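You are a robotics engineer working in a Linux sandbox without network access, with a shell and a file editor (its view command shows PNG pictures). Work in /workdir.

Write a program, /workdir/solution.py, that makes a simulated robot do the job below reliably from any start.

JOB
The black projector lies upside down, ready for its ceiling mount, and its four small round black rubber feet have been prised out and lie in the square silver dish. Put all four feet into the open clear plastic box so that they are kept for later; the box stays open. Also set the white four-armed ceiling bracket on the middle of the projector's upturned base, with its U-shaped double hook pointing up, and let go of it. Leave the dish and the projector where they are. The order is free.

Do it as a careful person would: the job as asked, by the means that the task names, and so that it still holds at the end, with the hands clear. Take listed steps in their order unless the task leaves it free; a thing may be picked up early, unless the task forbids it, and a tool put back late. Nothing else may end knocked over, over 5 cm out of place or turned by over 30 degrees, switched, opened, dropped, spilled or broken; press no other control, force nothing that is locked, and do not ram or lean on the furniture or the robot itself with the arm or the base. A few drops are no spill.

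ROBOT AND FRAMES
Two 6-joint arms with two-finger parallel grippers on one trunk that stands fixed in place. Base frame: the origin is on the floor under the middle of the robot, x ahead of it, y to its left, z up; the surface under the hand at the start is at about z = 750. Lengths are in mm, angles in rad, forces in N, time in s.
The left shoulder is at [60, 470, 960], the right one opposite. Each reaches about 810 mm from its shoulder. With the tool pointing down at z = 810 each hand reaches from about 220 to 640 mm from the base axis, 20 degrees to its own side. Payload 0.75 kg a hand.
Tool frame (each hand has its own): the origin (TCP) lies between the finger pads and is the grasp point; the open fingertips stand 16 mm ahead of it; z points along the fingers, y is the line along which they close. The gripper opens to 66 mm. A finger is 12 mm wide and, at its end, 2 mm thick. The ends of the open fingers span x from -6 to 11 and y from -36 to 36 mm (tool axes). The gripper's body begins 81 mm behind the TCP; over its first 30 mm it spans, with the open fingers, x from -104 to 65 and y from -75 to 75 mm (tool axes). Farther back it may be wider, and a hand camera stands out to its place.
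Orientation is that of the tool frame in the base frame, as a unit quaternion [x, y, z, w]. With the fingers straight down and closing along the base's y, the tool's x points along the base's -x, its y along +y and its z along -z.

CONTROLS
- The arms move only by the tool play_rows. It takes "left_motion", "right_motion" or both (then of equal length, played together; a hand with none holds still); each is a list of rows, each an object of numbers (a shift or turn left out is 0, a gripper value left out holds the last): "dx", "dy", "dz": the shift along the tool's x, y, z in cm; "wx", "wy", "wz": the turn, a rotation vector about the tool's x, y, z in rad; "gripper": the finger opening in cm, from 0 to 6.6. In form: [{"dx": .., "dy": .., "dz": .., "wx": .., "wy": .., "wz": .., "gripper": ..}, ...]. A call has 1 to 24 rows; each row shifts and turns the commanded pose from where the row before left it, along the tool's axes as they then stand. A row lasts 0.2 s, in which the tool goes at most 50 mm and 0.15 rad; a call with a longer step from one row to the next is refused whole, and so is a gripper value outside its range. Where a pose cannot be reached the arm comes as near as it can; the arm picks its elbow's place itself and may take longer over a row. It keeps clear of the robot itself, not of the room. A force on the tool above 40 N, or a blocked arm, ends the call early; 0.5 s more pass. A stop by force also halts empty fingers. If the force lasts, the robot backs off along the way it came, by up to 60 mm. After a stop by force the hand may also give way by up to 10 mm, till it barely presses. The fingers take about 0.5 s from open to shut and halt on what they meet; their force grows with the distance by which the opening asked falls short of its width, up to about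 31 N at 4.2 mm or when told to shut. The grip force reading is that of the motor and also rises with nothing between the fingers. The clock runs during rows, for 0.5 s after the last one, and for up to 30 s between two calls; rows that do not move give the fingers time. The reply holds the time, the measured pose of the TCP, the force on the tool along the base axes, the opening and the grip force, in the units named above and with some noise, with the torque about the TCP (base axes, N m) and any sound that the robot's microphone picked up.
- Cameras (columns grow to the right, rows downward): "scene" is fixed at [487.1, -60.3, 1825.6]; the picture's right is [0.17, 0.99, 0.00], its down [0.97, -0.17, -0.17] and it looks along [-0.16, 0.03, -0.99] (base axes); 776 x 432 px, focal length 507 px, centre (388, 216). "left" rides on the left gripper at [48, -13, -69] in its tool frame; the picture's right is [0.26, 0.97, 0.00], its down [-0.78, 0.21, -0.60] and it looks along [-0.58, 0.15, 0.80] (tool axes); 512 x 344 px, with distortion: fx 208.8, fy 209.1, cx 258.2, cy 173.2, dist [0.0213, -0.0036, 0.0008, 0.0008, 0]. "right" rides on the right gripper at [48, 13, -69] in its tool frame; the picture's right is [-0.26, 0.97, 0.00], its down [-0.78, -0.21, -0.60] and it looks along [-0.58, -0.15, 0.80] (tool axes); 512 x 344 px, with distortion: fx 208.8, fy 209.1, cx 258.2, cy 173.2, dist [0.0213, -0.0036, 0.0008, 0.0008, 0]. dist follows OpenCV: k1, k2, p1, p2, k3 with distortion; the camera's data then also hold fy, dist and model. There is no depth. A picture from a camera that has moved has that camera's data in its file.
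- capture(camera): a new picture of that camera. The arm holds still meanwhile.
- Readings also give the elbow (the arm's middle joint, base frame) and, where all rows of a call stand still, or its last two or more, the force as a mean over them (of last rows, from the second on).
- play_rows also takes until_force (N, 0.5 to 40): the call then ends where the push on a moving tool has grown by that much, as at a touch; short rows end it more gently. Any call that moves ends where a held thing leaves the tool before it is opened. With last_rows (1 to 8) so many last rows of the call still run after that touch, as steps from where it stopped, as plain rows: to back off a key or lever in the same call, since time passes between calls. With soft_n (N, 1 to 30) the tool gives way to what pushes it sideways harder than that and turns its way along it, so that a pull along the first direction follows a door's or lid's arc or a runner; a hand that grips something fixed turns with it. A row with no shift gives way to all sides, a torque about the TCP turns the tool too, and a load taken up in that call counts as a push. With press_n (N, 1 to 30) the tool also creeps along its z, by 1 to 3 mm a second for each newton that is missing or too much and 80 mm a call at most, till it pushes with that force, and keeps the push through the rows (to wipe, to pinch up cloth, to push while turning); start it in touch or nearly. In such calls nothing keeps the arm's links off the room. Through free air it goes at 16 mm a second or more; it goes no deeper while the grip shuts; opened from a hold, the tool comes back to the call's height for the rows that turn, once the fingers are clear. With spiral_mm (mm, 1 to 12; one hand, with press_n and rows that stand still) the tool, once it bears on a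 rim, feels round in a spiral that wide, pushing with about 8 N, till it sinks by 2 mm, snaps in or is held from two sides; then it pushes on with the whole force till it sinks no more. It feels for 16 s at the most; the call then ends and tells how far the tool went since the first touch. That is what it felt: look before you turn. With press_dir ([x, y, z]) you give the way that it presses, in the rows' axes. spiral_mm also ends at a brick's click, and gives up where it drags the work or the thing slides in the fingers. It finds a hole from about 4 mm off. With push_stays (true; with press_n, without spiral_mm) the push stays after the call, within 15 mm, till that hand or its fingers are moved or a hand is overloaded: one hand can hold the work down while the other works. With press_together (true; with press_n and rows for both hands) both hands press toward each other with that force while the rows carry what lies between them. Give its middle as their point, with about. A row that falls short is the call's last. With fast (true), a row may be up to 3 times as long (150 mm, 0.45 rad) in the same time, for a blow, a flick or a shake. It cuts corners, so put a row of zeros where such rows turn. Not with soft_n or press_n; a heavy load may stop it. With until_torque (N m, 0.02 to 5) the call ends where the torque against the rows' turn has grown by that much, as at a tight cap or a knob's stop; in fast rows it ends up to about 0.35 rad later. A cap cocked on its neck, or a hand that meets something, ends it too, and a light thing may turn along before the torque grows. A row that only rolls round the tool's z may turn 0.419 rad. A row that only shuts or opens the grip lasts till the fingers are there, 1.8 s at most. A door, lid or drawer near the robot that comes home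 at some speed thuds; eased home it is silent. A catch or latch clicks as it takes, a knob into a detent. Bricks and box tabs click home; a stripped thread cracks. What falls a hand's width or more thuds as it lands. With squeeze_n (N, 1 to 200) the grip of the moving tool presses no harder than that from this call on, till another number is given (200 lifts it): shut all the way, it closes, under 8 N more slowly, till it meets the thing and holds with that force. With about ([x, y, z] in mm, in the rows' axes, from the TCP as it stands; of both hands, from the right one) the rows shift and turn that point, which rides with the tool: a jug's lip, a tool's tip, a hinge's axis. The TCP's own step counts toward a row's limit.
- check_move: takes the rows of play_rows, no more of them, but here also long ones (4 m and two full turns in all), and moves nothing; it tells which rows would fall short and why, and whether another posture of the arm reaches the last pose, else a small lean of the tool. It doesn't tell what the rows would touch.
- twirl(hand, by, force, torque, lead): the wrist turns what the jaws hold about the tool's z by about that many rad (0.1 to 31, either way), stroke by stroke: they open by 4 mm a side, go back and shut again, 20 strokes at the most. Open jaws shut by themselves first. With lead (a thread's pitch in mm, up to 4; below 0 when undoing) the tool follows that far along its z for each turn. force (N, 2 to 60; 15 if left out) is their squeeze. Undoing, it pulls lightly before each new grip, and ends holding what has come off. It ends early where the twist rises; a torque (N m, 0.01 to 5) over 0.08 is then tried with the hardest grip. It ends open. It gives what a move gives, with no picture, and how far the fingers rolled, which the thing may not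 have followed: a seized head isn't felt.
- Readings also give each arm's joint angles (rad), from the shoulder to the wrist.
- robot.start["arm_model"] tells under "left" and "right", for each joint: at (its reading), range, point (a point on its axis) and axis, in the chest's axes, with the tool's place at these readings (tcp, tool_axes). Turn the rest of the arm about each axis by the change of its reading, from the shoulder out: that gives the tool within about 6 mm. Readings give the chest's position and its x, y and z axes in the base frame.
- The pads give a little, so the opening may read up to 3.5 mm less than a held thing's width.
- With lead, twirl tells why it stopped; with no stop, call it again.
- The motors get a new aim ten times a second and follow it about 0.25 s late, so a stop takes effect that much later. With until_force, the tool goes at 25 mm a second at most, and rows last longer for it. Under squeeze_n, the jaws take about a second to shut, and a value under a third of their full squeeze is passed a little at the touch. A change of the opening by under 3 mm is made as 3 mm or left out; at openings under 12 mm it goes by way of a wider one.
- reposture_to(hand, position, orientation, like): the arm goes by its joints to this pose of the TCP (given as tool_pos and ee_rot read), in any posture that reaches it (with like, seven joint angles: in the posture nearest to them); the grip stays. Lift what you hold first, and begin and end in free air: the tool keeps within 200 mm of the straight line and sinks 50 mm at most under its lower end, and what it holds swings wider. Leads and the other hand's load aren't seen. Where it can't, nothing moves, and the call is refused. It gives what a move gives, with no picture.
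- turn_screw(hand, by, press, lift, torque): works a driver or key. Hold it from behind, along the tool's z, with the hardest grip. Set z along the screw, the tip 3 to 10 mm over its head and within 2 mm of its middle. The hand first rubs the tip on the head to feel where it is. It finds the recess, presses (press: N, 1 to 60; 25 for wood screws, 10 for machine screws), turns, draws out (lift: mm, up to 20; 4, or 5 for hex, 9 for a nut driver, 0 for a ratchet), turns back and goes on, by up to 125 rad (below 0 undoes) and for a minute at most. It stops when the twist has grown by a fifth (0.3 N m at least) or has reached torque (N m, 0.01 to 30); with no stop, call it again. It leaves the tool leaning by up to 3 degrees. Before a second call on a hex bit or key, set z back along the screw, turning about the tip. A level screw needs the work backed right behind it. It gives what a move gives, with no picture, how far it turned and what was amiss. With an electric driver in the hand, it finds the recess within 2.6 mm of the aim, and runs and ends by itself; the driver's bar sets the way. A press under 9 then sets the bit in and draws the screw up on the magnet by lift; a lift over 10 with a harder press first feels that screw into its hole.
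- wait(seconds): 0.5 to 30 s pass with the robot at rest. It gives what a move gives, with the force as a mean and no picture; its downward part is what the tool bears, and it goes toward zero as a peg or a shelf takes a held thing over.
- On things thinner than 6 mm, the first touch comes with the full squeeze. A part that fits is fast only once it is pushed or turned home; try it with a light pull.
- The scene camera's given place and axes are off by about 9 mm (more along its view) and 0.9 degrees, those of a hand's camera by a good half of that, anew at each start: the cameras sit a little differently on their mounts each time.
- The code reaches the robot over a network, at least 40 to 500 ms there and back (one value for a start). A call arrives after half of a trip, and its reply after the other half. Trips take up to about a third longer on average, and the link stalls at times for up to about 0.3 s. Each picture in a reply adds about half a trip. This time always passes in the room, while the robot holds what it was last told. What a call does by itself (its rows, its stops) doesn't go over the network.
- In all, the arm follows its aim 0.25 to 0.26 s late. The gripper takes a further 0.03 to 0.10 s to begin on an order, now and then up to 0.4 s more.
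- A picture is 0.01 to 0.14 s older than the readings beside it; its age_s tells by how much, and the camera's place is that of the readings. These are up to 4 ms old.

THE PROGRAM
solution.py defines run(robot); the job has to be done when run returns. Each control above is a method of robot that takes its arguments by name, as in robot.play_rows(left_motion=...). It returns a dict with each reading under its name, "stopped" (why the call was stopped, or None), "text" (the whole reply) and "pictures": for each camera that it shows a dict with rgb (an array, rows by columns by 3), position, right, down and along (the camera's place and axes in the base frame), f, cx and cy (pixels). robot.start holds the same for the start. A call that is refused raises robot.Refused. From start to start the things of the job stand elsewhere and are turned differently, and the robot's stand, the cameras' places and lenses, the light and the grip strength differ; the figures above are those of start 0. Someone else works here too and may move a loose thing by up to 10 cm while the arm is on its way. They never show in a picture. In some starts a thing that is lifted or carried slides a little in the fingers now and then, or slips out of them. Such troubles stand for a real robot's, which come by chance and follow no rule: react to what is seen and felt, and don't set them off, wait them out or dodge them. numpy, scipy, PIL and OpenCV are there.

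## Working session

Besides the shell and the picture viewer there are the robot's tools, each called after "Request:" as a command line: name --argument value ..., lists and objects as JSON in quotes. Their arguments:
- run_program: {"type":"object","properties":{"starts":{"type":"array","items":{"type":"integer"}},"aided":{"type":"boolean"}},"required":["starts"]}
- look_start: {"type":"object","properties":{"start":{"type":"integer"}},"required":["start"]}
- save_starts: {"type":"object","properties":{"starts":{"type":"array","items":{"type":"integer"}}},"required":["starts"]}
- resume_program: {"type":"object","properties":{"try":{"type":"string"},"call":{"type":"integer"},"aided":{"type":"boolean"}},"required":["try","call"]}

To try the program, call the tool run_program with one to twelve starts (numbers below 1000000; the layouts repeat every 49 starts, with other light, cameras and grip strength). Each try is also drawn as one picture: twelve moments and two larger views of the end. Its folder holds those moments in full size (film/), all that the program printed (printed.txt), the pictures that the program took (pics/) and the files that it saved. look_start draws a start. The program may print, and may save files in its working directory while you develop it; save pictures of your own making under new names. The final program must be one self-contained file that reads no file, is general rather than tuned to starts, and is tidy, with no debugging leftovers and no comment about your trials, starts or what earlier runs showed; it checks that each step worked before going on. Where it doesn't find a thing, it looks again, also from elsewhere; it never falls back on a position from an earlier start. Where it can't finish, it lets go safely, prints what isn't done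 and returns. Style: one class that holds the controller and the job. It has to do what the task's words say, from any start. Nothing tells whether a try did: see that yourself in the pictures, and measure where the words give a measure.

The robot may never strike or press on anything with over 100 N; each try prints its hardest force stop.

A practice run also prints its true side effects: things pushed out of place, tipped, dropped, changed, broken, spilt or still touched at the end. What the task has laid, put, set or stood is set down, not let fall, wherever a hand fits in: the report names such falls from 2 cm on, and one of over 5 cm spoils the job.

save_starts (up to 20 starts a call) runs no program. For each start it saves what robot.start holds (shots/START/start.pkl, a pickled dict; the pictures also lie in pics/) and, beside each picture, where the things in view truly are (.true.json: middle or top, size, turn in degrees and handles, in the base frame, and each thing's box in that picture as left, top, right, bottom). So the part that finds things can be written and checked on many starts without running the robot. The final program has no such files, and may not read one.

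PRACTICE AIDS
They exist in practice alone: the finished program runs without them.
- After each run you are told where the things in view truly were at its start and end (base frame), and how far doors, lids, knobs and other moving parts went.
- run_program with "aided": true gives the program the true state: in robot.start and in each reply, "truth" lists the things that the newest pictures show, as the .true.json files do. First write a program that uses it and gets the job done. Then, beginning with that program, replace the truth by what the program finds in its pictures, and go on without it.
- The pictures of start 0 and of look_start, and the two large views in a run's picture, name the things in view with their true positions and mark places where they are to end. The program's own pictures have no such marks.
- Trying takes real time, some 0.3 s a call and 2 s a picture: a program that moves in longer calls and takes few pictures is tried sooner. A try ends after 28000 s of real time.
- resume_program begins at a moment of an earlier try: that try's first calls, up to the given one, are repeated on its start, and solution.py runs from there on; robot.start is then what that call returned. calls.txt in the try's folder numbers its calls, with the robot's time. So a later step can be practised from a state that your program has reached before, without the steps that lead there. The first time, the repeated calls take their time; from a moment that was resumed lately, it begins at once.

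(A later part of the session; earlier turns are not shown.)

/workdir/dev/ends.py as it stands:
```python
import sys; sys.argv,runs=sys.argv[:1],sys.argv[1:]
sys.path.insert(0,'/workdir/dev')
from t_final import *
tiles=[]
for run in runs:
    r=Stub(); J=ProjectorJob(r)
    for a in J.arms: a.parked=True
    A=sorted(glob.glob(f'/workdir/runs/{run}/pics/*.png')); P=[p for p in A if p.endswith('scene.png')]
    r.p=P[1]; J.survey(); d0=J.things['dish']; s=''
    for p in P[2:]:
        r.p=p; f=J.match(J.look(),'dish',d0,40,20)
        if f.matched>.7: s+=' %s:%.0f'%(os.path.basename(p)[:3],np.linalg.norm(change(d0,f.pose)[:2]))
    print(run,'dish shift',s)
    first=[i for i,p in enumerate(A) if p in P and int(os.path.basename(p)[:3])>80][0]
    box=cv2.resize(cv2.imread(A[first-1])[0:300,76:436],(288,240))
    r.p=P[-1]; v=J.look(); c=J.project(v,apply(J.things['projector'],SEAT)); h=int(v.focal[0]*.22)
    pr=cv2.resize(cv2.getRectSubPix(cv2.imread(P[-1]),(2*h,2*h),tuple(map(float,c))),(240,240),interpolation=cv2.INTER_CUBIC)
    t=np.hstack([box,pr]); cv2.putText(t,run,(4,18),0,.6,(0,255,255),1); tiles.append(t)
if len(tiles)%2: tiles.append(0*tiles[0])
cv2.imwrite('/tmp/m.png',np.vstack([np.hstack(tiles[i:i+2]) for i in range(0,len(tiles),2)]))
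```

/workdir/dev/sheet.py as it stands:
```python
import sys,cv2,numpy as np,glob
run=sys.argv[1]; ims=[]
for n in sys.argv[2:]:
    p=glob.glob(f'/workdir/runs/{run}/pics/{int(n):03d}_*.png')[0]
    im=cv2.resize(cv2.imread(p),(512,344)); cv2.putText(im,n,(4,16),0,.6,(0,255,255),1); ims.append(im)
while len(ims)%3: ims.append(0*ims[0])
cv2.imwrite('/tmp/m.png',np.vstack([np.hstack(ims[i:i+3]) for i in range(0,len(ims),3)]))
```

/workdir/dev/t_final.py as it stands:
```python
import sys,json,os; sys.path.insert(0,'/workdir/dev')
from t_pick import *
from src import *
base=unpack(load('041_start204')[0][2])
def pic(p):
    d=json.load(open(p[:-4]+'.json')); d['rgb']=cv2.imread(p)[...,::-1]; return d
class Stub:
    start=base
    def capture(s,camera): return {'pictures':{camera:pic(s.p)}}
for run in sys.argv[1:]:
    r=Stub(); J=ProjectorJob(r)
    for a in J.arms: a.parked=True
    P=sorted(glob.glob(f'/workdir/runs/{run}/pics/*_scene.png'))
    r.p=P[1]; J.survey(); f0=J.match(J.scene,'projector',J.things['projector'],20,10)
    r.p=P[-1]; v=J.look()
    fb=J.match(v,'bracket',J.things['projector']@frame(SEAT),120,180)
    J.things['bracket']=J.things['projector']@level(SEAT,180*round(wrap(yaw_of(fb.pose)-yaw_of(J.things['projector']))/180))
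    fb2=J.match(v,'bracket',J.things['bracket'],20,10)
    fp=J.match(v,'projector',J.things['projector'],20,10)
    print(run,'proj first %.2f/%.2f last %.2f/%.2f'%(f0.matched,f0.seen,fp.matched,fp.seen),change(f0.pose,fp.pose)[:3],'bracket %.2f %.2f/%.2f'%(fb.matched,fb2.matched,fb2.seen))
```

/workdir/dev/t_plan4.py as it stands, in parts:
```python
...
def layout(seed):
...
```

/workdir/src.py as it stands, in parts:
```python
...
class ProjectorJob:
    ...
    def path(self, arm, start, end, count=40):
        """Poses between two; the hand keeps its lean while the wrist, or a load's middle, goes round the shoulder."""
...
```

Request:
run_program --starts '[1012]'

```text
start 1012: the program ran to its end; ended at 336 s after 162 calls; force stops 0; side effects: none; picture: runs/056_start1012/film.png
truly, at the start (base frame, mm): rubber foot middle [312.0, 18.0, 756.0], turned -90.0 degrees; food box middle [356.0, -250.0, 780.0], turned -69.0 degrees; rubber foot middle [312.0, -18.0, 756.0], turned -90.0 degrees; rubber foot middle [348.0, 18.0, 756.0], turned -90.0 degrees; rubber foot middle [348.0, -18.0, 756.0], turned -90.0 degrees; ceiling bracket middle [560.0, -100.0, 775.0], turned -90.0 degrees; projector middle [414.0, 433.0, 810.0], turned -40.0 degrees; screw dish middle [330.0, 0.0, 756.0], turned -90.0 degrees; lens cap middle [379.0, 261.0, 822.0], turned -40.0 degrees; focus ring middle [385.0, 269.0, 822.0], turned to 20.0 degrees (shut 0.0, open 120.0); tilt foot middle [366.0, 349.0, 857.0], turned -39.0 degrees; first bracket arm middle [481.0, -85.0, 767.0], slid to 0.0 (shut -46.0, open 24.0); first arm pivot middle [502.0, -97.0, 774.0], turned to 0.0 degrees (shut -60.0, open 40.0); bracket yoke middle [560.0, -99.0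, 792.0], turned to 0.0 degrees (shut 0.0, open 360.0); fourth arm pivot middle [563.0, -160.0, 774.0], turned to -0.0 degrees (shut -60.0, open 40.0); second arm pivot middle [557.0, -39.0, 774.0], turned to 0.0 degrees (shut -60.0, open 40.0)
truly, at the end (base frame, mm): food box middle [356.0, -250.0, 780.0], turned -69.0 degrees; ceiling bracket middle [421.0, 442.0, 889.0], turned -84.0 degrees; projector middle [414.0, 433.0, 810.0], turned -39.0 degrees; screw dish middle [333.0, 6.0, 756.0], turned -90.0 degrees; second bracket arm middle [396.0, 522.0, 878.0], slid to -0.0 (shut -48.0, open 22.0); first bracket arm middle [341.0, 450.0, 884.0], slid to -0.0 (shut -46.0, open 24.0); second arm pivot middle [411.0, 502.0, 885.0], turned to 0.6 degrees (shut -60.0, open 40.0); dust filter middle [324.0, 546.0, 817.0], turned -39.0 degrees; first arm pivot middle [363.0, 440.0, 890.0], turned to -2.7 degrees (shut -60.0, open 40.0); bracket yoke middle [422.0, 444.0, 906.0], turned to 2.0 degrees (shut 0.0, open 360.0); third arm pivot middle [479.0, 445.0, 885.0], turned to -0.3 degrees (shut -60.0, open 40.0); lid middle [380.0, -550.0, 763.0], turned -90.0 degrees; fourth arm pivot middle [430.0, 382.0, 890.0], turned to 0.5 degrees (shut -60.0, open 40.0); third bracket arm middle [489.0, 440.0, 878.0], slid to -0.0 (shut -34.0, open 36.0); tilt foot middle [366.0, 349.0, 857.0], turned -39.0 degrees; fourth bracket arm middle [444.0, 361.0, 884.0], slid to 0.0 (shut -48.0, open 22.0)
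truly, parts that move: focus ring turns from 0 (shut) to 120 (open) degrees: 20 at the start, 20 to 20 on the way, 20 at the end; first bracket arm slides from -46 (shut) to 24 (open) mm: 0 at the start, -0.1 to 0 on the way, -0 at the end; first arm pivot turns from -60 (shut) to 40 (open) degrees: 0 at the start, -3.1 to 0 on the way, -2.7 at the end; bracket yoke turns from 0 (shut) to 360 (open) degrees: 0 at the start, -0.1 to 2.3 on the way, 2 at the end; fourth arm pivot turns from -60 (shut) to 40 (open) degrees: -0 at the start, -0 to 0.7 on the way, 0.5 at the end; second arm pivot turns from -60 (shut) to 40 (open) degrees: 0 at the start, -0.2 to 0.6 on the way, 0.6 at the end; second bracket arm slides from -48 (shut) to 22 (open) mm: -0 at the start, -0 to -0 on the way, -0 at the end; fourth bracket arm slides from -48 (shut) to 22 (open) mm: 0 at the start, 0 to 0 on the way, 0 at the end
```

```bash
cd /workdir
cmp src.py solution.py && echo same; grep -H . runs/05[2-6]_*/printed.txt | cut -c1-140; OMP_NUM_THREADS=1 python dev/ends.py $(ls runs | grep '^05[56]')
```

```text
same
runs/053_start1017/printed.txt:stow_foot was cut short: stopped in row 6 (right hand): the held thing left the tool; the commanded pose is n
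runs/053_start1021/printed.txt:stow_foot was cut short: stopped in row 10 (right hand): the held thing left the tool; the commanded pose is 
runs/055_start1047/printed.txt:move_bracket was cut short: stopped in row 9 (left hand): the held thing left the tool; the commanded pose is
055_start1037 dish shift  139:3 144:4 183:4 185:3 193:4
055_start1038 dish shift  146:3 153:3 194:3 196:3 207:3
055_start1039 dish shift  141:4 147:4 184:4 186:4 197:4
055_start1040 dish shift  137:3 141:3 180:3 182:2 192:3
055_start1041 dish shift  140:6 147:6 185:6 187:6 195:6
055_start1042 dish shift  141:10 146:10 189:10 191:10 199:10
055_start1043 dish shift  137:5 142:5 179:5 181:5 192:5
055_start1044 dish shift  137:4 142:4 181:4 183:4 193:4
055_start1045 dish shift  139:3 145:3 171:3 184:3 186:3 197:3
055_start1046 dish shift  137:5 141:5 206:5 208:5 218:5
055_start1047 dish shift  140:3 144:3 199:3 201:3 210:3
055_start1048 dish shift  138:1 142:1 178:1 180:1 188:1
056_start1012 dish shift  140:6 145:6 184:6 186:6 195:6
```

View /tmp/m.png

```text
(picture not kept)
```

```bash
cd /workdir && cmp src.py solution.py && echo same; grep -nE "open\(|imwrite|np\.(save|load)|pickle|truth|trial|start [0-9]" solution.py; grep -c "^class " solution.py; grep -n "print(" solution.py
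for r in 055_start1047 053_start1017 055_start1046 054_start1025; do echo $r $(ls runs/$r/pics/*.png | sed 's/.*\///;s/.png//;s/_right/r/;s/_left/l/;s/_scene/s/'); done
python - <<'E'
import cv2,glob,numpy as np,os
def tile(p):
    im=cv2.resize(cv2.imread(p),(400,240)); cv2.putText(im,p.split('/')[1][-4:]+' '+os.path.basename(p)[:3],(4,16),0,.55,(0,255,255),1); return im
a=sorted(glob.glob('runs/055_start1047/pics/*_scene.png'))[-7:-1]
f=cv2.imread('runs/053_start1017/film.png')[:400]
top=np.vstack([np.hstack([tile(p) for p in a[i:i+3]]) for i in (0,3)])
cv2.imwrite('/tmp/m.png',np.vstack([top,cv2.resize(f,(1200,375))]))
E
```

```text
same
1
379:            print(f"{step.__name__} was cut short: {trouble}")
1203:            print(f"Not done: only {self.feet_in_box} of {FEET} rubber feet were seen in the box.")
1205:            print("Not done: the bracket was not seen on the middle of the projector.")
055_start1047 000l 000r 000s 006s 009r 012r 030r 034r 045r 047r 066r 068r 079r 081r 096r 099r 108r 111r 125r 127r 137r 140s 142r 144s 153s 159s 170s 172l 174s 186s 188l 190s 199s 201s 210s
053_start1017 000l 000r 000s 007s 010r 012r 015r 032r 035r 046r 048r 068r 071r 081r 083r 101r 104r 113r 116r 132r 134r 144r 146r 148r 151s 153r 156s 165s 168s 178s 180l 182s 192s 194s 204s
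055_start1046 000l 000r 000s 006s 009r 012r 026r 030r 041r 043r 060r 063r 073r 076r 093r 095r 105r 107r 122r 125r 134r 137s 139r 141s 149s 155s 165s 168r 170s 179s 185s 195s 197l 199s 206s 208s 218s
054_start1025 000l 000r 000s 006s 009r 011r 030r 032r 043r 045r 063r 065r 076r 078r 092r 094r 104r 106r 121r 123r 132r 135s 137r 140s 150s 156s 167s 169l 172s 182s 184s 196s 199l 202s 211s 213s 222s
```

View /tmp/m.png

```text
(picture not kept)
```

```bash
cd /workdir && cmp src.py solution.py && echo same; python dev/sheet.py 053_start1017 116 132 134 144 146 148 && python -c "
import cv2; im=cv2.imread('/tmp/m.png'); cv2.imwrite('/tmp/m.png',cv2.resize(im,None,fx=.75,fy=.75,interpolation=cv2.INTER_AREA))"; grep -n -B8 -A3 reposture runs/053_start1017/calls.txt | tail -12 | cut -c1-60
```

```text
same
50-50 111.4 s play_rows
51-51 111.8 s capture
52-52 116.3 s play_rows
53-53 116.7 s capture
54-54 119.3 s play_rows
55-55 121.5 s play_rows
56-56 123.8 s play_rows
57-57 125.4 s play_rows
58:58 126.6 s reposture_to
59-59 129.1 s play_rows
60-60 133.8 s play_rows
61-61 134.2 s capture
```

View /tmp/m.png

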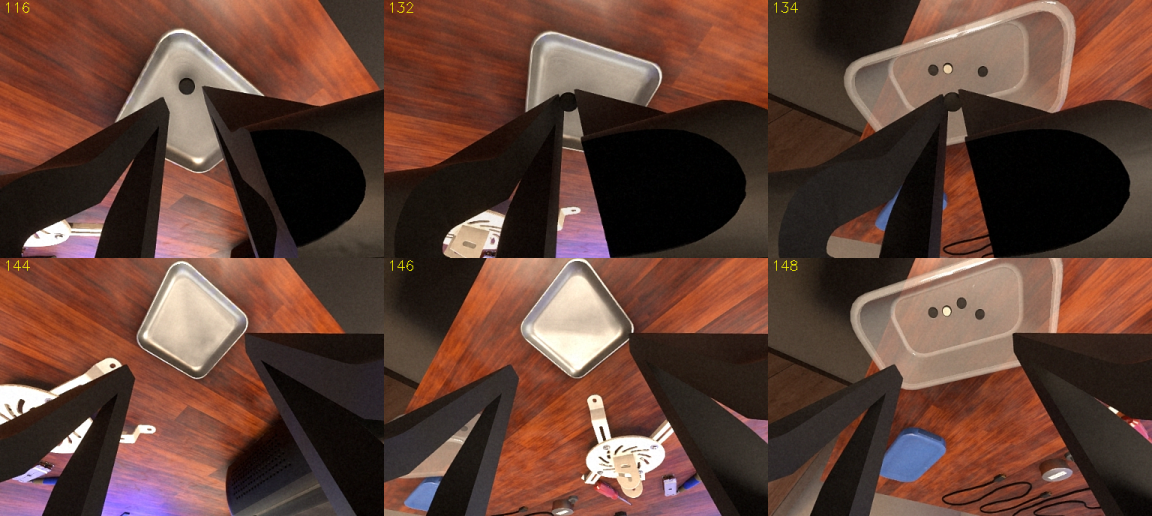

